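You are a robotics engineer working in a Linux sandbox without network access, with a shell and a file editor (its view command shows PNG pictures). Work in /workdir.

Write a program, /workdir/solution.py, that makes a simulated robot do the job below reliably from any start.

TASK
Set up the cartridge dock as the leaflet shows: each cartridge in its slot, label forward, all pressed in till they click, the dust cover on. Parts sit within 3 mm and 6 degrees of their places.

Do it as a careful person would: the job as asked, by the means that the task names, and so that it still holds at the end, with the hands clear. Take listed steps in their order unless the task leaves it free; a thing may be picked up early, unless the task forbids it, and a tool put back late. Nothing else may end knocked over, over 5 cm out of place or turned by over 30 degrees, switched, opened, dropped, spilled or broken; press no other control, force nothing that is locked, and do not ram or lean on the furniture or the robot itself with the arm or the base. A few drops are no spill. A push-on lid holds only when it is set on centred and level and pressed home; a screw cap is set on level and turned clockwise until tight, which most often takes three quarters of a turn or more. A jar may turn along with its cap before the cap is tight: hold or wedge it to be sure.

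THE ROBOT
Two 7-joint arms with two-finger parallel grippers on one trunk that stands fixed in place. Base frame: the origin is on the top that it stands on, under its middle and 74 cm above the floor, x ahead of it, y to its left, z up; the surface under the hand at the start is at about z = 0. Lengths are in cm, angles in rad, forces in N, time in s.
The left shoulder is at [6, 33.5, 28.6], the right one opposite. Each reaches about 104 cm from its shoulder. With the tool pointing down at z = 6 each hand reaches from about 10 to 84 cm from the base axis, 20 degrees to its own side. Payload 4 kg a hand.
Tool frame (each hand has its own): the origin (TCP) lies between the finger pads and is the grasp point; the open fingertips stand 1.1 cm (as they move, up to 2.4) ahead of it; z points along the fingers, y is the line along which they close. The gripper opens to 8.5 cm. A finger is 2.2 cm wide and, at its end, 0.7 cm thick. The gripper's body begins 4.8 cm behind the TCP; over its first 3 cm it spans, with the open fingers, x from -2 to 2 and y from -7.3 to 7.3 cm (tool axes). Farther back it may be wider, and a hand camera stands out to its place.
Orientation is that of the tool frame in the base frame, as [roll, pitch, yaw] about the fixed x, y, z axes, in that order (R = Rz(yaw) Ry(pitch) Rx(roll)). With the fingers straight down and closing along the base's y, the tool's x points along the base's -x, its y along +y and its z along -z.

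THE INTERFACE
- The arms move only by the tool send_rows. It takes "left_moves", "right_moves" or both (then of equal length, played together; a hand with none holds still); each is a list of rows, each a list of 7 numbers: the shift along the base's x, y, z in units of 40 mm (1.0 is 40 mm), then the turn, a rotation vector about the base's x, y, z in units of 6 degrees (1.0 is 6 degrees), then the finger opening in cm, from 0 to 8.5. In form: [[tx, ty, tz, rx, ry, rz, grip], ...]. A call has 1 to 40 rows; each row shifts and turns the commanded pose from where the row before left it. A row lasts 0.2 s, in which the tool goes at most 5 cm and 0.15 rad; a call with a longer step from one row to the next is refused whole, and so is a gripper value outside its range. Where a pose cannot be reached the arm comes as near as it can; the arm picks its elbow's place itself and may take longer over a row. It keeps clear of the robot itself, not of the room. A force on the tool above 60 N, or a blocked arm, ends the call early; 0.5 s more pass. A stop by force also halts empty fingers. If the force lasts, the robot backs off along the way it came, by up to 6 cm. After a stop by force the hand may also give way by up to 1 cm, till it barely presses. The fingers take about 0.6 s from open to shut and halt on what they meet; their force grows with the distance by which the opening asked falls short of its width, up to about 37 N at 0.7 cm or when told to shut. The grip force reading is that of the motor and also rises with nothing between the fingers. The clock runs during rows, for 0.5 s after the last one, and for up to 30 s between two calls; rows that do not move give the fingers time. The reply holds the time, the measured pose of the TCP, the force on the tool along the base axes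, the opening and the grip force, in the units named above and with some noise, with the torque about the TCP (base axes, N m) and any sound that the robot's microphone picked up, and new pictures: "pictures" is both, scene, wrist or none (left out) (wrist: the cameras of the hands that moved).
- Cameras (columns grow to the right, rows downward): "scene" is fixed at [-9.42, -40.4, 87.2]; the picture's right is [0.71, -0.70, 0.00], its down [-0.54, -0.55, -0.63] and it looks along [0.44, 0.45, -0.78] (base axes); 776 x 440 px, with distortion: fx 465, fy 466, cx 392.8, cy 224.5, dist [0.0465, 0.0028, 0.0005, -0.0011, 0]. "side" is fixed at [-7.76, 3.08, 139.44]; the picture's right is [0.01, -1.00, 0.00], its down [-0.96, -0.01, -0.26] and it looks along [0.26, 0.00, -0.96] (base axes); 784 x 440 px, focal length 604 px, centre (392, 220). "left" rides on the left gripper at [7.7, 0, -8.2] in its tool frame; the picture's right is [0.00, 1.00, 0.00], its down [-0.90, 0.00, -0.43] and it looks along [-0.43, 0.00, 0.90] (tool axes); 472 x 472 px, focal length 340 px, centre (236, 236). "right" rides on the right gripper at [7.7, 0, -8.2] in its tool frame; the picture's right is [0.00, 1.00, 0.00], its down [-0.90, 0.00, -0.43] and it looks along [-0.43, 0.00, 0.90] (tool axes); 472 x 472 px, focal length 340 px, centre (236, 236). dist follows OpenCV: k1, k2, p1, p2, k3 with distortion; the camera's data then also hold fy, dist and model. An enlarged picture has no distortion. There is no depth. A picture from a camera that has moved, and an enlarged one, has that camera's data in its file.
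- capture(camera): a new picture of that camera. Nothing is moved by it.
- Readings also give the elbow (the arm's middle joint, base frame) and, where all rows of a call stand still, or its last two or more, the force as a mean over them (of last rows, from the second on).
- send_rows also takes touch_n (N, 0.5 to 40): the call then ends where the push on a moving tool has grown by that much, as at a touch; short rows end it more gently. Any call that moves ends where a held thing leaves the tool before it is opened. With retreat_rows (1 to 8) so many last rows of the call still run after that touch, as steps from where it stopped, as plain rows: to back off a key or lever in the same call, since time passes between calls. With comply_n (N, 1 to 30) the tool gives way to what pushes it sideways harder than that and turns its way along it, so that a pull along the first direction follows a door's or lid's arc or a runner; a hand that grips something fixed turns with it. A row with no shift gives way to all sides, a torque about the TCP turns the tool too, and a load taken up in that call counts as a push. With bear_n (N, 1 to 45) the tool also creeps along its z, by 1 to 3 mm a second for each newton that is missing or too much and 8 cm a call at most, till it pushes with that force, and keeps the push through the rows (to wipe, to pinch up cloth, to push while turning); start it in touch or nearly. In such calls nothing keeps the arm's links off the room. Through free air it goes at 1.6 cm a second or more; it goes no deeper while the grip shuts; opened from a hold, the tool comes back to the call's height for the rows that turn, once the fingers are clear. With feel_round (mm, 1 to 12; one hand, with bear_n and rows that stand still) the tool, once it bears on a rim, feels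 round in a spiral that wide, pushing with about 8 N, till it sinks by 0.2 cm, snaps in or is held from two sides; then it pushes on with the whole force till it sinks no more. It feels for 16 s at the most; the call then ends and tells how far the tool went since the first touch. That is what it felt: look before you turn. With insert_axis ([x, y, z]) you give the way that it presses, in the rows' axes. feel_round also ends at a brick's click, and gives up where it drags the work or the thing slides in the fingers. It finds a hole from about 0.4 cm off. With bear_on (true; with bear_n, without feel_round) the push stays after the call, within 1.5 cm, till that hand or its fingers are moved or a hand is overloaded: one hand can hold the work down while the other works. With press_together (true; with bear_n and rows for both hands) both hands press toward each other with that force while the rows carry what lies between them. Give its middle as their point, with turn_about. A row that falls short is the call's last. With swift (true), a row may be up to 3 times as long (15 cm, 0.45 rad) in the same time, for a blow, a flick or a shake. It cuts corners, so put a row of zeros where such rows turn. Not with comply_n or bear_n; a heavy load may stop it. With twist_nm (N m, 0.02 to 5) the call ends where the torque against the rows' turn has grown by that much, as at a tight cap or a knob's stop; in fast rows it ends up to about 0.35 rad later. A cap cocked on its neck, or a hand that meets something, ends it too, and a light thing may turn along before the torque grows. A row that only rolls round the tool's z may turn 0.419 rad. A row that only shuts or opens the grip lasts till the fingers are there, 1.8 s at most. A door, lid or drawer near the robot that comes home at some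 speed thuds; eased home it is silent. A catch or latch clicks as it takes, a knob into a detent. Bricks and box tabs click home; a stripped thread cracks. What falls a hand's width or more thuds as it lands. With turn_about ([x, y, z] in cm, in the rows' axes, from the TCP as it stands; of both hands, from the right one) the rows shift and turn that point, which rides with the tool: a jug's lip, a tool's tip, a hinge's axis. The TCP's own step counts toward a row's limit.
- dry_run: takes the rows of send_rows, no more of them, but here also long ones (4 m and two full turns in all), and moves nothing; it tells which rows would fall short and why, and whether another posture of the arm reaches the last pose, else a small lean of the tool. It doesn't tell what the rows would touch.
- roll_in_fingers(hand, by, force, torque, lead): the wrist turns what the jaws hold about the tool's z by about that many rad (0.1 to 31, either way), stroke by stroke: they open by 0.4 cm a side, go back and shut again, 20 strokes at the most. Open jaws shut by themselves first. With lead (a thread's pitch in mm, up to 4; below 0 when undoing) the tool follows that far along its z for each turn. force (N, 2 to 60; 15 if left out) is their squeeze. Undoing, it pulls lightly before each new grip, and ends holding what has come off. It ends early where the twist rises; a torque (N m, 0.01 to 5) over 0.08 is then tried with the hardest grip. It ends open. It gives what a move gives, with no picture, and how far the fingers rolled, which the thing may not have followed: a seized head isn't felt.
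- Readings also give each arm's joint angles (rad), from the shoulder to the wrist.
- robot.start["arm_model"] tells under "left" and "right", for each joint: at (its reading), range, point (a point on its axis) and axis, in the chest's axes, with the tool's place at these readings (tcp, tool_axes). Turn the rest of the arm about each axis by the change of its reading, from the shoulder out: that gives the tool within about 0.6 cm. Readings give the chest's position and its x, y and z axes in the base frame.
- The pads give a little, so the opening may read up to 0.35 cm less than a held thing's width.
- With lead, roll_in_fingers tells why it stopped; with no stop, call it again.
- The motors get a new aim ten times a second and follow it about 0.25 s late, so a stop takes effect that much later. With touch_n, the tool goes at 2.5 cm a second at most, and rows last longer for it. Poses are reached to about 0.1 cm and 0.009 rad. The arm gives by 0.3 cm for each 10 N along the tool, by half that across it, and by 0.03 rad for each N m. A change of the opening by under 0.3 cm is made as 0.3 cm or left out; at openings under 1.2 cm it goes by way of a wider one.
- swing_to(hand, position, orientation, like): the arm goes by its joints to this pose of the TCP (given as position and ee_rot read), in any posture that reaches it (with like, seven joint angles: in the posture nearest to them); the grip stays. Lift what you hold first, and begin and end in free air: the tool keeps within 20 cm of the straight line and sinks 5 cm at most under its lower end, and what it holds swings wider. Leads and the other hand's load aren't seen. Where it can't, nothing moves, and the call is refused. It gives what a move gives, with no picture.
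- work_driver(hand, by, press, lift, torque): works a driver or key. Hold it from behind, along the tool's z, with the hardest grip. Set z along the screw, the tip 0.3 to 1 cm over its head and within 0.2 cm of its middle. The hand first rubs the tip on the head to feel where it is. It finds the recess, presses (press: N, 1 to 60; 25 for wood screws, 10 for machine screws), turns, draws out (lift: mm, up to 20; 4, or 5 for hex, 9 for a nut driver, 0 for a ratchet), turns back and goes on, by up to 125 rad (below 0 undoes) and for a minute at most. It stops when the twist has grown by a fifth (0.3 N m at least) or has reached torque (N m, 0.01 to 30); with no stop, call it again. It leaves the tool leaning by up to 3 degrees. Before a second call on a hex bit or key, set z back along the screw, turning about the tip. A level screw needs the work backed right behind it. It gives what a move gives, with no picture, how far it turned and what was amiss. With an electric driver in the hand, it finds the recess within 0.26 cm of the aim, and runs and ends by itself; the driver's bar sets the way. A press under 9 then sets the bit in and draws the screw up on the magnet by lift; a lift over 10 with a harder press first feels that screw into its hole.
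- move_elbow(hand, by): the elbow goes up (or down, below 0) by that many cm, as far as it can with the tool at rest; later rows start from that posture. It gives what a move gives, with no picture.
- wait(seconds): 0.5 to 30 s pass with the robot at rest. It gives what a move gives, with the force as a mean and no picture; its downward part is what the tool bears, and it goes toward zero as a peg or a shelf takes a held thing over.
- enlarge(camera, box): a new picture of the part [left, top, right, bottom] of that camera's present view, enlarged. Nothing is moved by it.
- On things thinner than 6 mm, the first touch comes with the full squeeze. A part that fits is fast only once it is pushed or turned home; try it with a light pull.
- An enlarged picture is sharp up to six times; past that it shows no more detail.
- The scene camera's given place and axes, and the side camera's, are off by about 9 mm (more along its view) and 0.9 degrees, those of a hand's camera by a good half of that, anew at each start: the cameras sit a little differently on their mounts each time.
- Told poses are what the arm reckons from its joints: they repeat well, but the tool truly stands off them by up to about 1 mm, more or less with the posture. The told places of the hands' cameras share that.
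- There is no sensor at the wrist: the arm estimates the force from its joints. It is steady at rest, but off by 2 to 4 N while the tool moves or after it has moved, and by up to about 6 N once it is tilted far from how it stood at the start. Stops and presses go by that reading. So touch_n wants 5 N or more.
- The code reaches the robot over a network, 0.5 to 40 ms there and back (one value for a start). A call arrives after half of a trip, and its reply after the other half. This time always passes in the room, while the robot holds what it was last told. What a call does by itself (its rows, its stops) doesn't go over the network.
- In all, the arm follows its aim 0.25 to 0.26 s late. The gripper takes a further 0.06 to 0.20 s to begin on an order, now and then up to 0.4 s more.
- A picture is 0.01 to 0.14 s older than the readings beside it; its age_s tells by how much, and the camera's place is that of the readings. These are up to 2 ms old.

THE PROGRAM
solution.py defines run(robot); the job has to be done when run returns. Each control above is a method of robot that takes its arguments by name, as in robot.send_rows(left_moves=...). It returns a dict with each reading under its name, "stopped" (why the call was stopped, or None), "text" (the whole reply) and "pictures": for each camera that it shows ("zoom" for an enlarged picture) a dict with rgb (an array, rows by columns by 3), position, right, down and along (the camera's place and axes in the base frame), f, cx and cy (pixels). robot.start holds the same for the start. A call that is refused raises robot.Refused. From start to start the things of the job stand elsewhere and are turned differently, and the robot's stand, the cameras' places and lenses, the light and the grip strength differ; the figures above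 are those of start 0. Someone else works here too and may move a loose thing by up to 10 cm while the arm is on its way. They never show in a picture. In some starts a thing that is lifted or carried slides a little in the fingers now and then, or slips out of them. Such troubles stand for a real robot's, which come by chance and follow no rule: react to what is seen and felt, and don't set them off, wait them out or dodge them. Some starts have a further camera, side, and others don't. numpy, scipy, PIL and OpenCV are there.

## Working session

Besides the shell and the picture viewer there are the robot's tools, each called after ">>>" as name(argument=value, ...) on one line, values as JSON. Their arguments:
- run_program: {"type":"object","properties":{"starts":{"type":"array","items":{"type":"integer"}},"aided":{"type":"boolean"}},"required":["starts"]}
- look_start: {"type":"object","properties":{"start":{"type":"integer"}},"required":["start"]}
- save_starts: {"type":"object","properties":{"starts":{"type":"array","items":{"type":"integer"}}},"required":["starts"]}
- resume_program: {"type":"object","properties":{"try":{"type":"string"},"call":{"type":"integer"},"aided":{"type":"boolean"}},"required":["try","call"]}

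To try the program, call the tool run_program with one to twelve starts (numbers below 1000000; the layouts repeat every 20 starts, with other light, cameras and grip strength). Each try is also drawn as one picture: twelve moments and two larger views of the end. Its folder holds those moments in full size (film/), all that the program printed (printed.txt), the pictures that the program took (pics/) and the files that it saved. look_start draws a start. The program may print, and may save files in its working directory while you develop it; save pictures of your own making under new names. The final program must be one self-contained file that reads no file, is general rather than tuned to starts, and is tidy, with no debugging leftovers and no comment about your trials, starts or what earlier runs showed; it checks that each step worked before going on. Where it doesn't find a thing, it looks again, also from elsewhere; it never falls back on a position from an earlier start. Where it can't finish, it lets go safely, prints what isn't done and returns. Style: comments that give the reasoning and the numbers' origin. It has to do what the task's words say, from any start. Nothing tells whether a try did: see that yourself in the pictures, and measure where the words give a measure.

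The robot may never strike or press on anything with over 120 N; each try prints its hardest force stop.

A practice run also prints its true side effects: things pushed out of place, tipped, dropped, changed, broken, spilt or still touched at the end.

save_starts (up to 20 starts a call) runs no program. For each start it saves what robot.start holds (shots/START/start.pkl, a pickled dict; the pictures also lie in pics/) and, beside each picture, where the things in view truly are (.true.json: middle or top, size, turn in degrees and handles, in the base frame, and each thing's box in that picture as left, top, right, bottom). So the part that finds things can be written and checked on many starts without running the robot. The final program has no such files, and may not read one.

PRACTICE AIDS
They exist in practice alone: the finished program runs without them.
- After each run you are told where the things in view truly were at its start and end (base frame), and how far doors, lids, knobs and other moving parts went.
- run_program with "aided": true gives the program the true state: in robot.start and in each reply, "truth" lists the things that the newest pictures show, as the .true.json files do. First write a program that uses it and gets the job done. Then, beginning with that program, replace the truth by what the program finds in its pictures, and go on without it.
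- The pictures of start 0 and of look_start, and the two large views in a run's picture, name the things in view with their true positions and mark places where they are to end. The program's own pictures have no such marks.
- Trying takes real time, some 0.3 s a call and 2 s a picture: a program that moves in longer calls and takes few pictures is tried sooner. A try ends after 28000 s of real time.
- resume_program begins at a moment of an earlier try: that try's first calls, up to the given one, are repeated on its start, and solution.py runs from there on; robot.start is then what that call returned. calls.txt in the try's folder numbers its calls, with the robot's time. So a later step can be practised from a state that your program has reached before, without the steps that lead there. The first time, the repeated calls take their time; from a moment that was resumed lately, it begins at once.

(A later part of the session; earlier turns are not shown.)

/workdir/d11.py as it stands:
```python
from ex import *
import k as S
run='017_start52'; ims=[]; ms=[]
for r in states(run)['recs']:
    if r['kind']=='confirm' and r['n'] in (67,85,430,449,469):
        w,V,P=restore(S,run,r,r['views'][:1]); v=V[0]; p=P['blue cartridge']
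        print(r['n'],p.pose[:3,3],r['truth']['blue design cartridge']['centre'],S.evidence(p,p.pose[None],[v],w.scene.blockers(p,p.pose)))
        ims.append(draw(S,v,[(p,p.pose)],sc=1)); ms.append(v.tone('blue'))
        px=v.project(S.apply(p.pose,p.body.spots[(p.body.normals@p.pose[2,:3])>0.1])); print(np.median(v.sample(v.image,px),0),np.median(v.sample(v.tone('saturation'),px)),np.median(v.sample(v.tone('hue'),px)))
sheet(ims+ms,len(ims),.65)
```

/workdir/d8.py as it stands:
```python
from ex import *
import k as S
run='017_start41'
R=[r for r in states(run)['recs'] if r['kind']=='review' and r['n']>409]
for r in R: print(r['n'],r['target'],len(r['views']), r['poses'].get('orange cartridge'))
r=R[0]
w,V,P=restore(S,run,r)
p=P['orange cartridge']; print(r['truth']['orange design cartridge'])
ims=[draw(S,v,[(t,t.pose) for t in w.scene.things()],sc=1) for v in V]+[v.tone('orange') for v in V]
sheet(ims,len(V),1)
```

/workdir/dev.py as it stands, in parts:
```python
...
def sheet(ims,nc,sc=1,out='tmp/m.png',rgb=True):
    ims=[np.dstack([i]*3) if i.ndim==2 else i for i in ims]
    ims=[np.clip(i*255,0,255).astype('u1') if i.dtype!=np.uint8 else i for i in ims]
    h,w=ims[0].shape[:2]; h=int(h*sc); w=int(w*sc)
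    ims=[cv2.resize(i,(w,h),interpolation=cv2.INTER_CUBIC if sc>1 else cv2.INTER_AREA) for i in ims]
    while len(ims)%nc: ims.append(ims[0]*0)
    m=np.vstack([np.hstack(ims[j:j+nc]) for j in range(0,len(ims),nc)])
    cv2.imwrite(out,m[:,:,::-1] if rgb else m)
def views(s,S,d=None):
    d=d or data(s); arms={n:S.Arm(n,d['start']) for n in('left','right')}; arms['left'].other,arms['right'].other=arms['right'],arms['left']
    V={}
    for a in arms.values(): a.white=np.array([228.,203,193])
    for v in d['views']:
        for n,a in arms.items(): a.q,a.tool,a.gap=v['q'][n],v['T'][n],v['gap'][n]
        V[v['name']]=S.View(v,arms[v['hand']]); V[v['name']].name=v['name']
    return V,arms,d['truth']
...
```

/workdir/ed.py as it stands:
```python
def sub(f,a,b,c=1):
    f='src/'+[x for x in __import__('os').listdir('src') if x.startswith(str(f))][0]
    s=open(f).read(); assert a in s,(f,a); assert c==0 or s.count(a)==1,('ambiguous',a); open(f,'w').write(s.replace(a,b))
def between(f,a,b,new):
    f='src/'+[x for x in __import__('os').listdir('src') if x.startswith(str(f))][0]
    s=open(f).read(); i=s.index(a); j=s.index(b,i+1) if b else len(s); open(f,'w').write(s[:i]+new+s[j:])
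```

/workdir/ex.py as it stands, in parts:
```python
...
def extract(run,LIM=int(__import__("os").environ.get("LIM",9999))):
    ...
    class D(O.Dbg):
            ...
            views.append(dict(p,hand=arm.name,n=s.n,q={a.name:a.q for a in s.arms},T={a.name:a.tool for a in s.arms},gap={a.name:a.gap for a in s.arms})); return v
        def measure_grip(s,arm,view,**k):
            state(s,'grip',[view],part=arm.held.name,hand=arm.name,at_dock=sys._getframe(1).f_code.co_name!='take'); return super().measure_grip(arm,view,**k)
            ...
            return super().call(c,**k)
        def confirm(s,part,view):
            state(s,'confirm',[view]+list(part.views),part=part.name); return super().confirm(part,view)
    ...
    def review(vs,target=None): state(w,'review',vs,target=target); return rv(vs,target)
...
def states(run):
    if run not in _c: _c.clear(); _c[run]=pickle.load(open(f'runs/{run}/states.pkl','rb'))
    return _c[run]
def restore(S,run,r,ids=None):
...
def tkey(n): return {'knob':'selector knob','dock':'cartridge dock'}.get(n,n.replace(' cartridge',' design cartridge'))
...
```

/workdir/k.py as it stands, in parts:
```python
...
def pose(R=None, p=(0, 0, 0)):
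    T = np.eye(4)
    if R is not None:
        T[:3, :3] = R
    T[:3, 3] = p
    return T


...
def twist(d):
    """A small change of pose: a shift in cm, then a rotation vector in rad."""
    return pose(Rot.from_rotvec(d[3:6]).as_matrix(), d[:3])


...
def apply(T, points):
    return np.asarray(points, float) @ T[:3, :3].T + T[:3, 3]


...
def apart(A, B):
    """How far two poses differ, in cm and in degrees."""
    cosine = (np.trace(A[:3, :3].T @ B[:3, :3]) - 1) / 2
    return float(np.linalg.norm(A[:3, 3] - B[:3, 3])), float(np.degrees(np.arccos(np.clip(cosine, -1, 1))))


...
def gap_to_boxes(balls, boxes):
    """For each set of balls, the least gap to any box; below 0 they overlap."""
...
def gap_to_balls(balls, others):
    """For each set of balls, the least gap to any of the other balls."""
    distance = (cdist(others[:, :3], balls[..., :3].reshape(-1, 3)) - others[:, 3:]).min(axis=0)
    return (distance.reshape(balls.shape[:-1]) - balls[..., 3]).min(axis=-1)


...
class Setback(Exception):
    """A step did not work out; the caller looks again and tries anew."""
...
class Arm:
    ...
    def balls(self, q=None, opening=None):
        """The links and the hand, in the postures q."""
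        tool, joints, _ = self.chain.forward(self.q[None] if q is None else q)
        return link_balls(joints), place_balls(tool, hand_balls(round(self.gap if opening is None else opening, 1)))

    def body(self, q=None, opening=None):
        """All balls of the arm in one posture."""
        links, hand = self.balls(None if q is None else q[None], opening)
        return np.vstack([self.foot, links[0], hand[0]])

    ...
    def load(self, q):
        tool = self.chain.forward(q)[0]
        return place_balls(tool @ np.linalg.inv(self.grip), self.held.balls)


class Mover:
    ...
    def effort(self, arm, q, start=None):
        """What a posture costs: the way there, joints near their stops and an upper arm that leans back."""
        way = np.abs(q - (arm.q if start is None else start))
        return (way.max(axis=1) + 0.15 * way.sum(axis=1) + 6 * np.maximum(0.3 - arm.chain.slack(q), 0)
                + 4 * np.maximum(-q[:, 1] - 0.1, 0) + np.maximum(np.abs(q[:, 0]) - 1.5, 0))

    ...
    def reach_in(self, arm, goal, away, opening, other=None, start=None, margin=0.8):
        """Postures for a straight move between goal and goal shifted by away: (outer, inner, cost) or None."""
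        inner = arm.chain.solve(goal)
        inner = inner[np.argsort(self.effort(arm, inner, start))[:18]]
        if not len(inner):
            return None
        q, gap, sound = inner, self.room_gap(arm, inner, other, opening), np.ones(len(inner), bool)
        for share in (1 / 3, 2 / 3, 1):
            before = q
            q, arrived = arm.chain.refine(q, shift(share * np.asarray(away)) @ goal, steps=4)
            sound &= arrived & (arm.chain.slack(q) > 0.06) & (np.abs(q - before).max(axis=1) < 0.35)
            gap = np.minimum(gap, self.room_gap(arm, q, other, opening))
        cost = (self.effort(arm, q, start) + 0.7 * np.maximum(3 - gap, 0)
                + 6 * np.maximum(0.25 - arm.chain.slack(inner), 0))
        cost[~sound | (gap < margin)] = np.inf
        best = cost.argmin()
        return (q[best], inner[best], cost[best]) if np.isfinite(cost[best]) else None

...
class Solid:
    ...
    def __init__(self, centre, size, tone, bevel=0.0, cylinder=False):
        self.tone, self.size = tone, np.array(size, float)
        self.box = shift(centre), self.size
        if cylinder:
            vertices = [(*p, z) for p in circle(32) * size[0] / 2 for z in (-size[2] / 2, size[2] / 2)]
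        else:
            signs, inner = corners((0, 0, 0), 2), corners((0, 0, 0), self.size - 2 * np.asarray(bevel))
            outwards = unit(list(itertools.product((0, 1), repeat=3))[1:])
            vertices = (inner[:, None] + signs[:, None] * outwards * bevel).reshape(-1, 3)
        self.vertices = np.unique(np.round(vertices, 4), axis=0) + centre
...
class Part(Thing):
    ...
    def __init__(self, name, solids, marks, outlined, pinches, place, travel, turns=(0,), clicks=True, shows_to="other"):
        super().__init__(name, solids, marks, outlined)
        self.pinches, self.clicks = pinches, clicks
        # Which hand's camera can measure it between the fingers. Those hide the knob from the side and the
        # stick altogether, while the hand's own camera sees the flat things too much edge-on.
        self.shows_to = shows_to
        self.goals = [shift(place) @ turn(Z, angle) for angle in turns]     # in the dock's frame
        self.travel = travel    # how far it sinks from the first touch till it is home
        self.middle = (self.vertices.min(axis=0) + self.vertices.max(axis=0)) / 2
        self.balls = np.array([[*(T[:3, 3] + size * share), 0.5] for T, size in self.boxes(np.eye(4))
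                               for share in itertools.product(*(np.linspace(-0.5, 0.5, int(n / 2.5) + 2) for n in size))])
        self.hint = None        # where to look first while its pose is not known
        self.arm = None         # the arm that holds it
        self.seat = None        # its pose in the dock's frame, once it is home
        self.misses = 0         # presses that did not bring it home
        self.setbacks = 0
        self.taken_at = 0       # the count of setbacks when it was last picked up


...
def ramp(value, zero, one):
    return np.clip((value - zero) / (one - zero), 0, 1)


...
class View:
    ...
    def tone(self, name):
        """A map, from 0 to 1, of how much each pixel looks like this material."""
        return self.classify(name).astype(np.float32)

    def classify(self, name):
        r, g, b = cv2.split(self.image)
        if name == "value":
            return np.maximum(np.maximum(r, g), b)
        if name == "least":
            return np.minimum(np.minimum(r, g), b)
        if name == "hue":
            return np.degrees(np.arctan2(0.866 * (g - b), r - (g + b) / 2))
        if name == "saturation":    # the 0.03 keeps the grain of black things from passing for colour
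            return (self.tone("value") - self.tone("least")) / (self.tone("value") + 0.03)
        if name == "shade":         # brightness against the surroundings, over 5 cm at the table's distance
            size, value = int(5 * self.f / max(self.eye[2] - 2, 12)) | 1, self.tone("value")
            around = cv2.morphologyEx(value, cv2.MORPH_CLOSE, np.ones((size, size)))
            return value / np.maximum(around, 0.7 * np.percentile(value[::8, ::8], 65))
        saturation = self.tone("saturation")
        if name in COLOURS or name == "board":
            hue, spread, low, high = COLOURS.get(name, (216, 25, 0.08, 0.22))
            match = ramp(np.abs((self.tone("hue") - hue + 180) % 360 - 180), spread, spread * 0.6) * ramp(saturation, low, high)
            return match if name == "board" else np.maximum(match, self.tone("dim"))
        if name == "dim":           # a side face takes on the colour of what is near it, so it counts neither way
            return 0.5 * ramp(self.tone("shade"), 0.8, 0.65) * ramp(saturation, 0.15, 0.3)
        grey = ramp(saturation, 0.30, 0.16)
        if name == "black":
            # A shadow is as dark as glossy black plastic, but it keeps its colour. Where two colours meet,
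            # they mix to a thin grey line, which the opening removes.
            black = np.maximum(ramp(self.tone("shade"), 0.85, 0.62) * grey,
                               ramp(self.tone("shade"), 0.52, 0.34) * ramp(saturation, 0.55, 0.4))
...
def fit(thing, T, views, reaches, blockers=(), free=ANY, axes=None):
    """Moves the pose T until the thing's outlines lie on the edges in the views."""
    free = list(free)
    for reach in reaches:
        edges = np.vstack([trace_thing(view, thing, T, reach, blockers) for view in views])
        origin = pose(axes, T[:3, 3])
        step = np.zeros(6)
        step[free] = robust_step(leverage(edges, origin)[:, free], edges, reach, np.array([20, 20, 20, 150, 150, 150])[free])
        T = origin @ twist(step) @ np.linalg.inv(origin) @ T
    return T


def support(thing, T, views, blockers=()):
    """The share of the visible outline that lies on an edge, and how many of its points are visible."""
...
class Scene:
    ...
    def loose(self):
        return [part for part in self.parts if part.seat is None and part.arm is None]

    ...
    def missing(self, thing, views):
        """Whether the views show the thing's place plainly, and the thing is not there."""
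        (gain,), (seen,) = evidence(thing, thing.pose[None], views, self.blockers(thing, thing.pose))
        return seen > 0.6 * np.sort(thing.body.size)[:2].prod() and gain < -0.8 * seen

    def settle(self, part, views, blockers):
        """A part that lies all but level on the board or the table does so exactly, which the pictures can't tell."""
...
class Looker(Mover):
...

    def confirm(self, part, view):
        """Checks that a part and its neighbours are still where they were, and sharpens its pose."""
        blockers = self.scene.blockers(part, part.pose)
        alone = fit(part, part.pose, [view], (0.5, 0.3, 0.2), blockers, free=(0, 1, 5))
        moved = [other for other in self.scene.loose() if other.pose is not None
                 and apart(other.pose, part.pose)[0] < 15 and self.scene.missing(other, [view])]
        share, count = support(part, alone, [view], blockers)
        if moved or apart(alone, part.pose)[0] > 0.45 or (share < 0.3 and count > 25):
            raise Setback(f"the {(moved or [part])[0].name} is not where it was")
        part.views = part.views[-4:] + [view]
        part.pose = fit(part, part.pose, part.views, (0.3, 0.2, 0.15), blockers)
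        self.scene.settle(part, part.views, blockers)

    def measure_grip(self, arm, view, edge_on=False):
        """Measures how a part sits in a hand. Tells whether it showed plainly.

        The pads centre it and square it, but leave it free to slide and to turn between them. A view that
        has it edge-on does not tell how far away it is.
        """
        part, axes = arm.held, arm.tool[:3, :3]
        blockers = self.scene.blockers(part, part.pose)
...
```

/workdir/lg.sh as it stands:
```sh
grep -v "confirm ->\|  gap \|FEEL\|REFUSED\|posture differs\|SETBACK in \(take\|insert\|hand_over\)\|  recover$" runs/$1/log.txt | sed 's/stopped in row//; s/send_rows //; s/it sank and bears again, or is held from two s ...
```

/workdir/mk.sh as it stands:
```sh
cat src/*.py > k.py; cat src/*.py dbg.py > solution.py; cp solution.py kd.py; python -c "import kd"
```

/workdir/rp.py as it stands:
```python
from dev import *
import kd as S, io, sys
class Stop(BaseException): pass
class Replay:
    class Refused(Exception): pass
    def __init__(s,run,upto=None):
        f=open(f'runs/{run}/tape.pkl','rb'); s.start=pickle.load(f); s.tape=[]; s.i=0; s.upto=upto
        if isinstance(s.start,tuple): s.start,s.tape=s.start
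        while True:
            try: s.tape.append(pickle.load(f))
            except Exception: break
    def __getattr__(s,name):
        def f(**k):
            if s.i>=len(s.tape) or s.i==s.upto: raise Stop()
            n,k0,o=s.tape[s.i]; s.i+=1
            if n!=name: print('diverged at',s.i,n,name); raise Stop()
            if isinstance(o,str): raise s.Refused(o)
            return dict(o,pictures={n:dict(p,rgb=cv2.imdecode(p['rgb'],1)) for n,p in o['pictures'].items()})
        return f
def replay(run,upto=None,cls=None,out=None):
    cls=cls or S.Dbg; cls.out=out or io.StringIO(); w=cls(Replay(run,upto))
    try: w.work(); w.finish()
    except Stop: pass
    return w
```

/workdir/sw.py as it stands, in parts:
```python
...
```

```bash
cd /workdir; sh lg.sh 017_start44 200 | sed -n '/locate knob/,/check_dock/p'; python sw.py 017_start44 552 568; sh lg.sh 017_start46 200 | sed -n '/locate dust/,$p';  sh lg.sh 017_start52 200 | sed -n '/locate green/,/locate red/p'
```

```text
 503  822.2 c  47  locate knob
 514  841.8 c  48  locate -> true [17.5, -33.3, 1.8] t0 err [-0.01, -0.17, -0.05] t1.0 y0.0
 515  848.8 c  52  take left knob w2.7 play1.2 tilt1 area0.62
Setback: the knob slipped out of the left hand.
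 529  869.4 c  52  locate knob
 551  905.8 c  54  locate -> true [17.7, -33.6, 1.8] t0 err [-0.07, -0.13, -0.01] t0.7 y0.0
 552  914.4 c  56  take left knob w2.7 play1.2 tilt1 area0.62
Setback: the left hand fell short of its goal.
 566  937.4 c  56  locate knob
 576  957.6 c  57  locate -> true [17.7, -33.6, 1.8] t0 err [-0.06, -0.13, -0.03] t0.1 y0.0
 576  957.6 c  60  take left knob w2.7 play1.2 tilt0 area0.62
Setback: the left hand fell short of its goal.
 587  976.1 c  60  locate knob
 597  995.6 c  61  locate -> true [17.7, -33.6, 1.8] t0 err [-0.05, -0.14, -0.0] t0.6 y0.0
 597  995.6 c  62  take left knob w2.7 play1.2 tilt1 area0.62
Setback: the left hand fell short of its goal.
 608 1013.0 c  63  locate knob
 618 1032.5 c  63  locate -> true [17.7, -33.6, 1.8] t0 err [-0.06, -0.13, 0.01] t0.9 y0.0
 618 1032.5 c  66  take left knob w2.7 play1.2 tilt1 area0.62
 631 1053.4 c  66  insert left
 637 1059.3 c  66    measure_grip -> slid [0.04 0.25]  true [33.1, -11.4, 13.3] t1 err [0.02, -0.06, 0.01] t-0.8 y0.0 =>  [0.04, -0.09, 0.04] t-0.6 y0.0
 640 1063.9 c  66    press left
 641 1065.9 c  66      !! touch [0.0, 1.0, 0.0] 2.72 proud 1.00
 642 1070.0 c  66      !! sank heard: snap [2.0, 0.0, -1.0] 2.72 proud -0.00
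 644 1073.0 c  66      let_go off dock [0.18 0.57]
 644 1073.0 c  66  check_dock
552 wait right 905.8 1.0 [23.65, -28.17, 14.03] 8.48 None []
554 swing_to right 914.4 8.6 [33.85, -35.18, 51.88] 8.48 None []
   q [ 1.59   1.087  1.785  2.306  2.538 -1.3    0.576] -> [-0.35  -0.3   -0.     1.5    2.9   -1.6    0.576] got [-0.356, -0.304, -0.005, 1.503, 2.899, -1.595, 0.574]
    [[24.0, -28.0, 14.0], [25.0, -27.0, 14.0], [29.0, -26.0, 17.0], [33.0, -27.0, 22.0], [37.0, -30.0, 31.0], [37.0, -34.0, 41.0], [34.0, -35.0, 52.0]] [27. 27. 27. 25. 21. 19. 24.]
555 swing_to left 918.0 3.6 [24.7, 4.27, 31.39] 0.0 None []
   q [-0.342 -0.3    0.007  1.501  0.002  1.599 -0.677] -> [ 0.671  0.417 -0.354  1.424 -0.001  1.721 -0.684] got [0.663, 0.419, -0.365, 1.424, 0.0, 1.721, -0.682]
    [[32.0, 42.0, 51.0], [35.0, 36.0, 48.0], [37.0, 29.0, 45.0], [37.0, 22.0, 41.0], [34.0, 15.0, 38.0], [30.0, 9.0, 35.0], [25.0, 4.0, 31.0]] [20. 12.  5.  2. 10. 17. 24.]
556 swing_to left 919.6 1.6 [21.9, -10.9, 23.49] 0.0 None []
   q [ 0.663  0.419 -0.365  1.424  0.     1.721 -0.682] -> [ 0.973  0.719 -0.391  1.154  0.123  1.632 -0.695] got [0.981, 0.714, -0.374, 1.159, 0.113, 1.627, -0.688]
    [[25.0, 4.0, 31.0], [25.0, 2.0, 30.0], [25.0, -1.0, 29.0], [24.0, -3.0, 28.0], [24.0, -6.0, 26.0], [23.0, -8.0, 25.0], [22.0, -11.0, 24.0]] [24. 23. 23. 22. 21. 20. 20.]
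557 swing_to left 920.7 1.1 [20.54, -18.58, 19.54] 0.0 None []
   q [ 0.981  0.714 -0.374  1.159  0.113  1.627 -0.688] -> [ 1.089  0.851 -0.395  0.999  0.193  1.572 -0.702] got [1.087, 0.86, -0.407, 0.988, 0.204, 1.587, -0.707]
    [[22.0, -11.0, 24.0], [22.0, -12.0, 23.0], [22.0, -13.0, 22.0], [21.0, -15.0, 22.0], [21.0, -16.0, 21.0], [21.0, -17.0, 20.0], [21.0, -19.0, 20.0]] [20. 19. 18. 17. 16. 15. 15.]
558 swing_to left 923.0 2.3 [17.77, -33.75, 11.82] 0.0 None []
   q [ 1.087  0.86  -0.407  0.988  0.204  1.587 -0.707] -> [ 1.284  1.11  -0.39   0.665  0.339  1.413 -0.719] got [1.285, 1.107, -0.38, 0.665, 0.33, 1.414, -0.714]
    [[21.0, -19.0, 20.0], [20.0, -21.0, 18.0], [20.0, -24.0, 17.0], [20.0, -26.0, 16.0], [19.0, -29.0, 14.0], [18.0, -31.0, 13.0], [18.0, -34.0, 12.0]] [15. 13. 10.  8.  5.  3.  1.]
559 send_rows left 925.0 2.0 [17.68, -33.83, 11.77] 3.88 None []
560 wait right 926.0 1.0 [33.86, -35.16, 51.85] 8.48 None []
562 send_rows left 928.4 2.4 [17.48, -33.72, 7.29] 3.88 None []
563 wait right 929.4 1.0 [33.86, -35.16, 51.85] 8.48 None []
565 send_rows left 930.6 1.2 [17.56, -33.75, 6.91] 3.88 None []
566 send_rows left 934.4 3.8 [17.52, -33.74, 4.57] 3.88 None []
567 wait right 935.9 1.5 [33.86, -35.16, 51.85] 8.48 None []
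568 send_rows left 937.4 1.5 [17.68, -33.83, 11.74] 3.88 None []
 529  883.3 c  55  locate dust cover
 538  897.5 c  55  locate -> true [34.3, 39.2, 4.3] t0 err [-0.08, 0.02, 0.05] t0.6 y-0.5
 538  897.5 c  56  take left dust cover w1.4 play1.2 tilt1 area0.65
Setback: the dust cover slipped out of the left hand.
 550  914.6 c  56  check_dock
 560  927.1 c  56  locate dust cover
 580  951.0 c  58  locate -> true [34.4, 38.7, 4.3] t0 err [-0.09, 0.07, 0.06] t0.5 y0.0
 580  951.0 c  58  take left dust cover w1.4 play1.2 tilt0 area0.65
 592  967.9 c  58  insert left
 600  978.7 c  59      measure_grip -> slid [0.16 0.02]  true [36.0, 10.5, 15.7] t0 err [-0.1, -0.01, -0.01] t0.2 y-0.2 =>  [-0.1, 0.14, -0.05] t0.2 y-0.2
 607  989.6 c  59    press left
 608  990.8 c  59      !! touch [1.0, 2.0, -2.0] 1.39 proud 0.87
 609 1004.4 c  59      !! sank [0.0, 2.0, 1.0] 1.39 proud 0.38
 609 1004.4 c  59      SETBACK in press the dust cover did not go home true [36.0, 10.3, 7.7] t0 err [-0.1, 0.18, 0.38] t0.8 y-0.5
Setback: the dust cover did not go home.
 611 1007.6 c  59  insert left
 617 1015.5 c  60      measure_grip -> slid [0.42 0.76]  true [36.0, 10.3, 15.3] t1 err [-0.06, 0.18, 0.4] t-0.7 y-0.4 =>  [-0.06, 0.16, -0.03] t-0.4 y-0.4
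 624 1026.6 c  60    press left
 625 1028.9 c  60      !! touch [0.0, 1.0, -1.0] 1.39 proud -0.05
 626 1030.6 c  60      !! touch [0.0, -0.0, 2.0] 1.39 proud -0.05
 628 1033.6 c  60      let_go off dock [0.07 0.12]
 628 1033.6 c  60  check_dock
 638 1047.0 c  60  finish
 211  373.3 c  31  locate green
 222  385.9 c  32  locate -> true [30.0, 18.6, 1.7] t90 err [-0.02, 0.06, 0.05] t-3.1 y0.2
 222  385.9 c  33  take left green w5.6 play1.2 tilt15 area0.41
 234  402.7 c  34  hand_over left
 239  410.8 c  34    take right green w1.6 play1.2 tilt47 area0.76
 244  417.1 c  34      measure_grip -> slid [0.12 2.35]  true [37.8, -19.6, 15.3] t44 err [0.13, 0.04, 0.06] t1.0 y0.2 =>  [0.07, -0.07, 0.06] t1.0 y1.8
 247  420.6 c  34      measure_grip -> slid [0.1  1.18]  true [37.8, -19.6, 15.3] t44 err [0.07, -0.07, 0.06] t1.0 y1.8 =>  [0.11, 0.02, 0.07] t1.0 y1.0
 254  434.9 c  34  insert right
 264  451.3 c  35      measure_grip -> slid [0.11 2.18]  true [38.3, 0.1, 13.5] t0 err [0.0, -0.03, 0.16] t0.0 y0.2 =>  [0.0, -0.07, 0.05] t2.2 y0.2
 271  461.3 c  35    press right
 272  463.2 c  35      !! touch [2.0, 0.0, -1.0] 1.6 proud 1.29
 273  469.4 c  35      !! sank [1.0, 1.0, 2.0] 1.6 proud 0.38
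 274  471.9 c  35      !! touch [1.0, 1.0, 2.0] 1.6 proud 0.48
 274  471.9 c  35      SETBACK in press the green did not go home true [38.3, -0.2, 6.2] t6 err [0.07, -0.07, -0.02] t-2.0 y-0.1
Setback: the green did not go home.
 276  475.2 c  35  insert right
 282  482.5 c  36      measure_grip -> slid [0.08 0.18]  true [38.3, 0.1, 13.7] t2 err [-0.01, -0.06, -0.04] t-1.9 y-0.1 =>  [-0.01, 0.0, 0.0] t-1.7 y-0.1
 289  492.5 c  36    press right
 290  494.3 c  36      !! touch [1.0, 2.0, -0.0] 1.6 proud 1.37
 291  498.7 c  36      !! sank [-0.0, 1.0, 2.0] 1.6 proud 0.42
 292  501.1 c  36      !! touch [-0.0, 1.0, 2.0] 1.6 proud 0.49
 292  501.1 c  36      SETBACK in press the green did not go home true [38.3, -0.2, 6.2] t7 err [0.06, -0.03, -0.01] t-2.3 y0.1
Setback: the green did not go home.
 294  504.4 c  36  set_down right
 302  517.1 c  36    let_go off dock [22.13  0.44]
 302  517.1 c  36  locate green
 312  530.1 c  37  locate -> true [38.0, -21.9, 3.7] t0 err [0.01, 0.03, 0.01] t0.6 y0.4
 312  530.1 c  38  take right green w1.6 play1.2 tilt1 area1.00
 324  546.0 c  38  insert right
 342  605.6 c  40      measure_grip -> slid [0.04 0.52]  true [38.3, 0.0, 13.7] t0 err [-0.02, 0.07, 0.02] t0.2 y0.1 =>  [-0.02, 0.1, 0.02] t0.8 y0.1
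 349  617.8 c  40    press right
 350  620.0 c  40      !! touch [0.0, 4.0, -4.0] 1.6 proud 0.74
 351  623.6 c  40      !! touch heard: snap [-1.0, 2.0, 0.0] 1.6 proud 0.04
 353  626.4 c  40      let_go off dock [0.1 0.3]
 353  626.4 c  40  locate red
```

```bash
cd /workdir; python - <<'E'
import rp,numpy as np
t=rp.Replay('017_start44').tape
for i in (564,565,566,586):
    n,k,o=t[i-1] if len(t[0])==3 else t[i]
    print(i,n,{a:(np.round(np.sum(b,0),2),len(b)) if 'moves' in a else b for a,b in k.items()}); print('\n'.join(l for l in o['text'].splitlines() if not l.startswith(('right_','chest')))[:900] if i in(566,) else o.get('left_joint angles'))
E
cat src/20_kin.py
```

```text
564 capture {'camera': 'left'}
None
565 send_rows {'left_moves': (array([ 0.  ,  0.01, -0.13, -0.03, -0.01, -1.63,  7.8 ]), 2), 'touch_n': 8}
[1.272, 1.141, -0.401, 0.763, 0.379, 1.285, -0.518]
566 send_rows {'left_moves': (array([-0.01, -0.  , -0.79,  0.05,  0.01, -0.15, 27.3 ]), 7), 'touch_n': 8}
time_s: 934.4
left_position: [17.52, -33.74, 4.57]
left_ee_rot: [3.14, -0.004, -1.049]
left_contact_force: [0.2, 0.4, -0.4]
left_moment: [-0.11, 0.02, 0.03]
left_finger_gap: 3.88
left_grip_force: 0.0
left_joint angles: [1.581, 1.164, 0.562, 0.808, -0.538, 1.274, -0.119]
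left_elbow: [6.19, -5.8, 44.88]
left hand out of reach, approached as far as the arm can: row 6 (row 6: the arm would meet the robot's body; short by 0.5 cm and 0.0 rad)
left joints allow a turn about the tool's z of: [0.0, -1.92]
586 capture {'camera': 'left'}
None

# ----------------------------------------------------------------------------- arm kinematics
class Chain:
    """One arm's kinematics, from the model that the robot tells; it works on many postures at once."""

    def __init__(self, model, chest):
        self.at = np.array(model["at"])
        self.low, self.high = np.array(model["range"]).T
        self.points = apply(chest, model["point"])
        self.axes = unit(model["axis"]) @ chest[:3, :3].T
        self.skews = cross(np.eye(3), self.axes[:, None])
        self.tool = chest @ pose(Rot.from_matrix(np.array(model["tool_axes"]).T).as_matrix(), model["tcp"])
        tool, joints, axes = (a[0] for a in self.forward(np.zeros((1, 7))))
        self.upright = tool[:3, :3]
        self.signs = np.sign(axes.sum(axis=1))
        self.base = joints[0] * [1, 1, 0]
        self.shoulder = self.base + Z * joints[1, 2]
        self.upper, self.fore, self.hand = np.diff([joints[1, 2], joints[3, 2], joints[5, 2], tool[2, 3]])

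    def forward(self, q):
        """The tool poses, joint places and joint axes of the postures q."""
        n = len(q)
        R, t = np.tile(np.eye(3), (n, 1, 1)), np.zeros((n, 3))
        joints, axes = np.empty((n, 7, 3)), np.empty((n, 7, 3))
        a = (q - self.at)[..., None, None]
        turns = np.eye(3) + np.sin(a) * self.skews + (1 - np.cos(a)) * (self.skews @ self.skews)
        for i, (point, axis) in enumerate(zip(self.points, self.axes)):
            joints[:, i], axes[:, i] = R @ point + t, R @ axis
            R = R @ turns[:, i]
            t = joints[:, i] - R @ point
        T = np.tile(np.eye(4), (n, 1, 1))
        T[:, :3, :3], T[:, :3, 3] = R, t
        return T @ self.tool, joints, axes

    def refine(self, q, goal, steps=6, turned=True):
        """Moves each posture the least way to its goal pose, or only to its place; also tells which ones arrive."""
        q = np.array(q, float)
        for step in range(steps + 1):
            T, joints, axes = self.forward(q)
            # 30 cm of shift weigh as much as one radian, about the length of the hand.
            spin = cross(np.swapaxes(T[:, :3, :3], -1, -2), np.swapaxes(goal[..., :3, :3], -1, -2)).sum(axis=1) / 2
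            error = np.hstack([(goal[..., :3, 3] - T[:, :3, 3]) / 30, spin * turned])
            if step == steps or np.all(np.abs(error) < 1e-4):
                break
            J = np.concatenate([cross(axes, T[:, None, :3, 3] - joints) / 30, axes * turned], axis=2)
            dq = (J @ np.linalg.solve(J.transpose(0, 2, 1) @ J + 1e-4 * np.eye(6), error[..., None]))[..., 0]
            q += dq / np.maximum(1, np.abs(dq).max(axis=1, keepdims=True) / 0.3)
        return q, np.linalg.norm(error, axis=1) < 0.002

    def slack(self, q):
        """How far the joints are from their stops; a nearly stretched elbow counts as a stop."""
        return np.minimum(np.minimum(q - self.low, self.high - q).min(axis=-1), q[..., 3] - 0.3)

    def solve(self, goal, swivels=(0, -20, 20, -40, 40, -60, 60, -80, 80)):
        """Postures for a tool pose: the closed form of an arm without offsets, then refined."""
        reach = goal[:3, 3] - self.hand * goal[:3, 2] - self.shoulder
        d, a, b = np.linalg.norm(reach), self.upper, self.fore
        bend = np.arccos(np.clip((d * d - a * a - b * b) / (2 * a * b), -1, 1))
        if not 0.25 < bend < self.high[3]:
            return np.zeros((0, 7))
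        along = reach / d
        side = unit(cross(Z, along))
        lift = np.arccos((a * a + d * d - b * b) / (2 * a * d))
        s = np.radians(swivels)[:, None]
        out = np.cos(s) * cross(along, side) + np.sin(s) * side
        up = np.cos(lift) * along + np.sin(lift) * out
        hinge = cross(out, along)
        upper = np.stack([cross(hinge, up), hinge, up], axis=2)
        wrist = (upper @ turn(Y, np.degrees(bend))[:3, :3]).transpose(0, 2, 1) @ goal[:3, :3] @ self.upright.T

        def zyz(R, sign):
            return np.column_stack([np.arctan2(sign * R[:, 1, 2], sign * R[:, 0, 2]),
                                    sign * np.arccos(np.clip(R[:, 2, 2], -1, 1)),
                                    np.arctan2(sign * R[:, 2, 1], -sign * R[:, 2, 0])])

        seeds = np.vstack([np.column_stack([zyz(upper, i), np.full(len(s), bend), zyz(wrist, j)])
                           for i in (1, -1) for j in (1, -1)]) * self.signs
        q, arrived = self.refine(seeds, goal)
        return q[arrived & (self.slack(q) > 0.05)]
```

```bash
cd /workdir; cat > d12.py <<'E'
from ex import *
import k as S, rp
run='017_start44'
r=[r for r in states(run)['recs'] if r['kind']=='confirm' and r['n']>560][0]
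w,V,P=restore(S,run,r,[]); a=w.left
t=rp.Replay(run).tape
for i in list(range(521,528))+[558,562,565,566]+list(range(622,631)):
    n,k,o=t[i-1]
    if n!='send_rows' and n!='swing_to' or 'left_joint angles' not in o: continue
    q=np.array(o['left_joint angles']); links,hand=a.balls(q[None]); b=np.concatenate([links,hand],1)
    print(i,q,o['left_position'],'mast',S.gap_to_balls(b,S.MAST).round(1),'other',S.gap_to_balls(b,a.other.body()).round(1),'ofoot',S.gap_to_balls(b,a.other.foot).round(1),'room',S.gap_to_boxes(b,S.ROOM).round(1))
E
python d12.py; python - <<'E'
import rp,glob,numpy as np
for f in sorted(glob.glob('/workdir/runs/01[5-7]*/tape.pkl')):
    run=f.split('/')[-2]; t=rp.Replay(run).tape; last={}
    for i,(n,k,o) in enumerate(t):
        if isinstance(o,str) or 'left_joint angles' not in o: continue
        for h in('left','right'):
            q=np.array(o[h+'_joint angles'])
            if n=='send_rows' and h in last and (np.abs(q-last[h])[[0,2]].max()>0.45 or 'out of reach' in o['text'] and h+'_moves' in k): print(run,i+1,h,last[h].round(2),q.round(2),[l[-90:] for l in o['text'].splitlines() if 'out of reach' in l])
            last[h]=q
E
```

```text
523 [ 1.279  1.131 -0.382  0.77   0.363  1.29  -0.667] [17.49, -33.43, 7.2] mast [15.9] other [1.3] ofoot [1.3] room [19.5]
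526 [ 1.285  1.143 -0.375  0.754  0.354  1.297 -0.695] [17.32, -33.54, 6.78] mast [15.6] other [1.4] ofoot [1.5] room [19.3]
527 [ 1.274  1.166 -0.37   0.81   0.358  1.211 -0.702] [17.42, -33.43, 3.68] mast [15.7] other [1.4] ofoot [1.5] room [19.6]
558 [ 1.285  1.107 -0.38   0.665  0.33   1.414 -0.714] [17.77, -33.75, 11.82] mast [15.9] other [1.8] ofoot [1.8] room [19.2]
562 [ 1.283  1.141 -0.379  0.742  0.353  1.307 -0.66 ] [17.48, -33.72, 7.29] mast [15.7] other [1.5] ofoot [1.5] room [19.1]
565 [ 1.272  1.141 -0.401  0.763  0.379  1.285 -0.518] [17.56, -33.75, 6.91] mast [16.] other [0.8] ofoot [0.8] room [19.]
566 [ 1.581  1.164  0.562  0.808 -0.538  1.274 -0.119] [17.52, -33.74, 4.57] mast [6.5] other [0.6] ofoot [0.6] room [18.9]
622 [ 1.107  0.867 -0.382  0.965  0.19   1.606 -1.035] [20.3, -18.76, 19.62] mast [21.2] other [2.] ofoot [8.4] room [19.1]
623 [ 1.306  1.124 -0.372  0.627  0.346  1.445 -0.75 ] [17.53, -33.97, 11.8] mast [15.3] other [1.2] ofoot [1.2] room [18.8]
626 [ 1.281  1.145 -0.386  0.737  0.361  1.309 -0.668] [17.54, -33.82, 7.23] mast [15.7] other [1.6] ofoot [1.6] room [19.1]
629 [ 1.285  1.145 -0.37   0.75   0.347  1.292 -0.742] [17.49, -33.71, 6.65] mast [15.6] other [1.4] ofoot [1.4] room [19.2]
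630 [ 1.283  1.171 -0.36   0.787  0.354  1.223 -0.749] [17.61, -33.73, 3.85] mast [15.5] other [1.4] ofoot [1.5] room [19.3]
015_start23 391 left [ 1.23 -0.27 -0.34  1.19 -0.13  0.87  2.57] [ 1.27 -0.27 -0.33  1.2  -0.16  0.85  2.62] ["arm can: row 2 (row 2: the arm would meet the robot's body; short by 1.4 cm and 0.035 rad)"]
015_start29 403 right [ 2.76  0.04  0.95  0.93  2.58 -0.36 -1.56] [ 2.77  0.04  0.91  0.95  2.54 -0.38 -1.55] ["arm can: row 2 (row 2: the arm would meet the robot's body; short by 0.9 cm and 0.017 rad)"]
015_start30 297 left [ 0.89 -0.34 -0.77  1.38  0.37  1.25  0.26] [ 0.94 -0.43 -0.76  1.32  0.36  1.21  0.28] ["arm can: row 6 (row 6: the arm would meet the robot's body; short by 1.7 cm and 0.035 rad)"]
016_start35 113 left [ 1.43 -0.55 -0.95  1.69  1.68  1.   -0.48] [ 1.43 -0.55 -0.95  1.7   1.64  1.01 -0.46] ["arm can: row 2 (row 2: the arm would meet the robot's body; short by 1.7 cm and 0.035 rad)"]
017_start44 566 left [ 1.27  1.14 -0.4   0.76  0.38  1.28 -0.52] [ 1.58  1.16  0.56  0.81 -0.54  1.27 -0.12] ["e arm can: row 6 (row 6: the arm would meet the robot's body; short by 0.5 cm and 0.0 rad)"]
017_start44 587 left [ 1.42  1.1   0.06  0.78 -0.05  1.26 -2.2 ] [ 1.43  1.11  0.09  0.76 -0.08  1.27 -2.34] [" arm can: row 3 (row 3: the arm would meet the robot's body; short by 0.1 cm and 0.07 rad)"]
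017_start44 608 left [ 1.4   1.12  0.    0.74  0.    1.29 -2.31] [ 1.4   1.11  0.02  0.75 -0.01  1.28 -2.36] [" arm can: row 2 (row 2: the arm would meet the robot's body; short by 0.1 cm and 0.07 rad)"]
```

```bash
cd /workdir; python - <<'E'
from ed import *
sub(55,'''        T = origin @ twist(step) @ np.linalg.inv(origin) @ T
    return T


def support''','''        if thing.body.cylinder:     # nothing shows its turn about its own axis, so that is left alone
            axis = T[:3, 2] @ origin[:3, :3]
            step[3:] -= axis * (axis @ step[3:])
        T = origin @ twist(step) @ np.linalg.inv(origin) @ T
    return T


def support''')
sub(45,'self.tone, self.size = tone, np.array(size, float)','self.tone, self.size, self.cylinder = tone, np.array(size, float), cylinder')
sub(40,'''        cost = (self.effort(arm, q, start) + 0.7 * np.maximum(3 - gap, 0)
''','''        # The robot itself balks at about 1 cm from its own body, so gaps near that cost the most.
        cost = (self.effort(arm, q, start) + 0.7 * np.maximum(3 - gap, 0) + 4 * np.maximum(1.7 - gap, 0)
''')
sub(50,'''        r, g, b = cv2.split(self.image)
        if name == "value":
            return np.maximum(np.maximum(r, g), b)
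        if name == "least":
            return np.minimum(np.minimum(r, g), b)
        if name == "hue":
            return np.degrees(np.arctan2(0.866 * (g - b), r - (g + b) / 2))
''','''        if name in ("value", "least", "hue"):
            r, g, b = cv2.split(self.image)
            # The warm light overexposes red first. In orange, pink and wood, red stands about 2.4 times as far
            # over the least channel as the third one does; where that would outshine white, it is yellow.
            least, step = np.minimum(g, b), np.abs(g - b)
            restored = least + step * np.where(least + 2.4 * step < 1.18, 2.4, 1.25)
            r = np.where(r * self.arm.white[0] > 248, np.maximum(r, restored), r)
            if name == "hue":
                return np.degrees(np.arctan2(0.866 * (g - b), r - (g + b) / 2))
            return np.maximum(r, np.maximum(g, b)) if name == "value" else np.minimum(r, least)
''')
sub(50,'''            match = ramp(np.abs((self.tone("hue") - hue + 180) % 360 - 180), spread, spread * 0.6) * ramp(saturation, low, high)
''','''            off = (self.tone("hue") - hue + 180) % 360 - 180
            if name == "blue":      # gloss pales it to the board's saturation, but the board's hue ends at 222
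                saturation = saturation + 0.15 * ramp(off, -5, -1)
            match = ramp(np.abs(off), spread, spread * 0.6) * ramp(saturation, low, high)
''')
between(70,'    def confirm','    def measure_grip','''    def confirm(self, part, view):
        """Checks that a part and its neighbours are still where they were, and sharpens its pose."""
        blockers = self.scene.blockers(part, part.pose)
        alone = fit(part, part.pose, [view], (0.5, 0.3, 0.2), blockers, free=(0, 1, 5))
        share, count = support(part, alone, [view], blockers)
        moved = [other for other in self.scene.loose() if other.pose is not None
                 and apart(other.pose, part.pose)[0] < 15 and self.scene.missing(other, [view])]
        if apart(alone, part.pose)[0] > 0.45 or (share < 0.3 and count > 25):
            moved.append(part)
        # One view may be deceived by gloss; what was then found in the same place again is not doubted twice.
        moved = [other for other in moved if other.doubted is None or apart(other.doubted, other.pose)[0] > 0.6]
        for other in moved:
            other.doubted = other.pose
        if moved:
            raise Setback(f"the {moved[0].name} is not where it was")
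        part.views = part.views[-4:] + [view]
        part.pose = fit(part, part.pose, part.views, (0.3, 0.2, 0.15), blockers)
        self.scene.settle(part, part.views, blockers)

''')
sub(45,'''        self.arm = None         # the arm that holds it
''','''        self.doubted = None     # the last pose at which a picture failed to show it
        self.arm = None         # the arm that holds it
''')
E
sh mk.sh; python d8.py | tail -1; python d11.py | tail -4; ls runs | head -30; ls runs/001*/pics | head -40
```

```text
{'name': 'orange design cartridge', 'centre': [23.3, 30.0, 1.7], 'size': [4.2, 1.6, 5.6], 'yaw': 90.0, 'tilt': 90, 'foot_top_z': [0.9, 2.5], 'n': 419}
449 [11.957 23.918  0.89 ] [12.7, 23.9, 0.8] (array([22.703]), array([35.306]))
[0.515 0.593 0.82 ] 0.35901457 -134.70355
469 [11.938 23.915  0.928] [12.7, 23.9, 0.8] (array([23.17]), array([35.254]))
[0.562 0.648 0.893] 0.3604465 -134.83652
002_start0
003_start0
004_start0
005_start0
006_start0
007_start0
008_start0
009_start0
010_start20
010_start21
010_start22
010_start23
010_start24
010_start25
010_start26
010_start27
010_start28
010_start29
011_start30
011_start31
011_start32
011_start33
011_start34
011_start35
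011_start36
011_start37
011_start38
011_start39
011_start42
011_start49ls: cannot access 'runs/001*/pics': No such file or directory
```

```bash
cd /workdir; cat > reg.py <<'E'
# re-runs every recorded review and confirm with the present code; blind=1 forgets the target's pose first
from ex import *
import k as S, glob, multiprocessing as mp
blind=int(sys.argv[1])
def one(run):
    out=[]; n=0
    for r in states(run)['recs']:
        if r['kind'] not in('review','confirm') or (run=='016_start32' and r['n']>510): continue
        w,V,P=restore(S,run,r); sc=w.scene
        if r['kind']=='confirm':
            if blind: continue
            p=P[r['part']]; p.views=V[1:]
            try: w.confirm(p,V[0])
            except S.Setback as e: out.append(f"{run} {r['n']} confirm {e}")
            continue
        tg=r['target']
        T={p:r['truth'].get(tkey(p.name)) for p in sc.loose()}
        near=[p for p in T if T[p] and (tg is None or np.linalg.norm(T[p]['centre']-tg)<5)]
        if tg is None and r['n']>100: continue
        if blind:
            for p in near: p.pose=None
        sc.review(V,tg)
        for p in near:
            n+=1; t=T[p]
            e=99 if p.pose is None else np.linalg.norm(S.apply(p.pose,p.middle)-t['centre'])
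            if e>(0.5 if tg is not None else 1.0): out.append(f"{run} {r['n']} {'survey' if tg is None else 'close'} {p.name} {e:.2f} {t['centre']} t{t.get('tilt')}")
    return n,out
if __name__=='__main__':
    runs=[f.split('/')[1] for f in sorted(glob.glob('runs/'+(sys.argv[2] if len(sys.argv)>2 else '01[5-9]')+'*/states.pkl'))]
    with mp.Pool(2) as pool: R=pool.map(one,runs,1)
    print(sum(n for n,_ in R)); print('\n'.join(l for _,o in R for l in o))
E
export OMP_NUM_THREADS=1 OPENBLAS_NUM_THREADS=1; time python reg.py 0
```

```text
550
015_start21 236 confirm the red cartridge is not where it was
015_start23 133 confirm the purple cartridge is not where it was
015_start30 50 survey red cartridge 99.00 [15.6, -9.9, 1.5] t103
016_start33 50 survey purple cartridge 99.00 [13.8, -1.9, 1.1] t76
016_start35 49 survey dust cover 2.92 [43.6, 27.0, 4.3] t0
017_start40 66 confirm the purple cartridge is not where it was
017_start41 50 survey purple cartridge 1.01 [18.0, -6.5, 1.7] t90
017_start41 50 survey red cartridge 99.00 [13.8, 15.5, 1.1] t76
017_start46 64 confirm the purple cartridge is not where it was
real	7m11.414s
user	14m1.935s
sys	0m3.073s
```

```bash
cd /workdir; export OMP_NUM_THREADS=1 OPENBLAS_NUM_THREADS=1; time python reg.py 1 01[67]
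```

```text
414
016_start33 50 survey purple cartridge 99.00 [13.8, -1.9, 1.1] t76
016_start35 49 survey dust cover 2.92 [43.6, 27.0, 4.3] t0
017_start41 50 survey purple cartridge 1.01 [18.0, -6.5, 1.7] t90
017_start41 50 survey red cartridge 99.00 [13.8, 15.5, 1.1] t76
017_start41 324 close link stick 99.00 [22.0, 3.0, 3.2] t0
real	5m45.667s
user	11m13.248s
sys	0m4.365s
```

```bash
cd /workdir; for r in 002 003 004 005 006 007 008 009; do echo $r $(ls runs/${r}_start0/pics | wc -l) $(ls runs/${r}_start0/pics | grep zoom | grep png | tr '\n' ' ' | cut -c1-300); done; python - <<'E'
import json,glob
T={}
for f in glob.glob('shots/2/pics/*.true.json'):
    d=json.load(open(f))
    for t in d['things']: T[t['name']]=t
    print({k:v for k,v in d.items() if k!='things'})
for k in('link stick','selector knob','dust cover','cartridge dock','purple design cartridge'): print(T[k])
E
```

```text
002 42 003_zoom.png 004_zoom.png 005_zoom.png 006_zoom.png 009_zoom.png 010_zoom.png 013_zoom.png 017_zoom.png 020_zoom.png 023_zoom.png 026_zoom.png
003 102 004_zoom.png 005_zoom.png 010_zoom.png 011_zoom.png 015_zoom.png 016_zoom.png 021_zoom.png 022_zoom.png 027_zoom.png 028_zoom.png 032_zoom.png 033_zoom.png 038_zoom.png 039_zoom.png 045_zoom.png 046_zoom.png 047_zoom.png 051_zoom.png 052_zoom.png 053_zoom.png 058_zoom.png 062_zoom.png 063_zoom.png 0
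004 38
005 14
006 12
007 22
008 24 092_zoom.png
009 12
{'time_s': 0.0}
{'time_s': 0.0}
{'time_s': 0.0}
{'time_s': 0.0}
{'name': 'link stick', 'centre': [22.0, 8.0, 3.2], 'size': [1.8, 0.9, 4.6], 'yaw': -90.0, 'tilt': 0, 'foot_top_z': [0.9, 5.5]}
{'name': 'selector knob', 'centre': [19.2, -25.8, 1.5], 'size': [2.8, 2.8, 1.8], 'yaw': -141.0, 'tilt': 30, 'foot_top_z': [-0.3, 3.2]}
{'name': 'dust cover', 'centre': [41.0, 30.5, 4.3], 'size': [17.0, 9.6, 6.8], 'yaw': -90.0, 'tilt': 0, 'foot_top_z': [0.9, 7.7], 'box': [242, 106, 406, 198]}
{'name': 'cartridge dock', 'centre': [36.0, 8.0, 3.2], 'size': [24.0, 12.0, 4.6], 'yaw': -90.0, 'tilt': 0, 'foot_top_z': [0.9, 5.5], 'box': [0, 43, 226, 162]}
{'name': 'purple design cartridge', 'centre': [26.4, 34.8, 1.7], 'size': [4.2, 1.6, 5.6], 'yaw': -95.0, 'tilt': 90, 'foot_top_z': [0.9, 2.5], 'box': [344, 0, 393, 38]}
```

```bash
cd /workdir; python - <<'E'
from dev import *
fs=sorted(glob.glob('runs/002_start0/pics/*zoom.png'))+sorted(glob.glob('runs/003_start0/pics/*zoom.png'))
print(len(fs))
ims=[cv2.putText(cv2.resize(cv2.imread(f),(200,200)),f[7]+':'+f[-12:-9],(3,15),0,.5,(0,255,255)) for f in fs]
sheet(ims,8,1,rgb=False)
E
```

```text
42
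```

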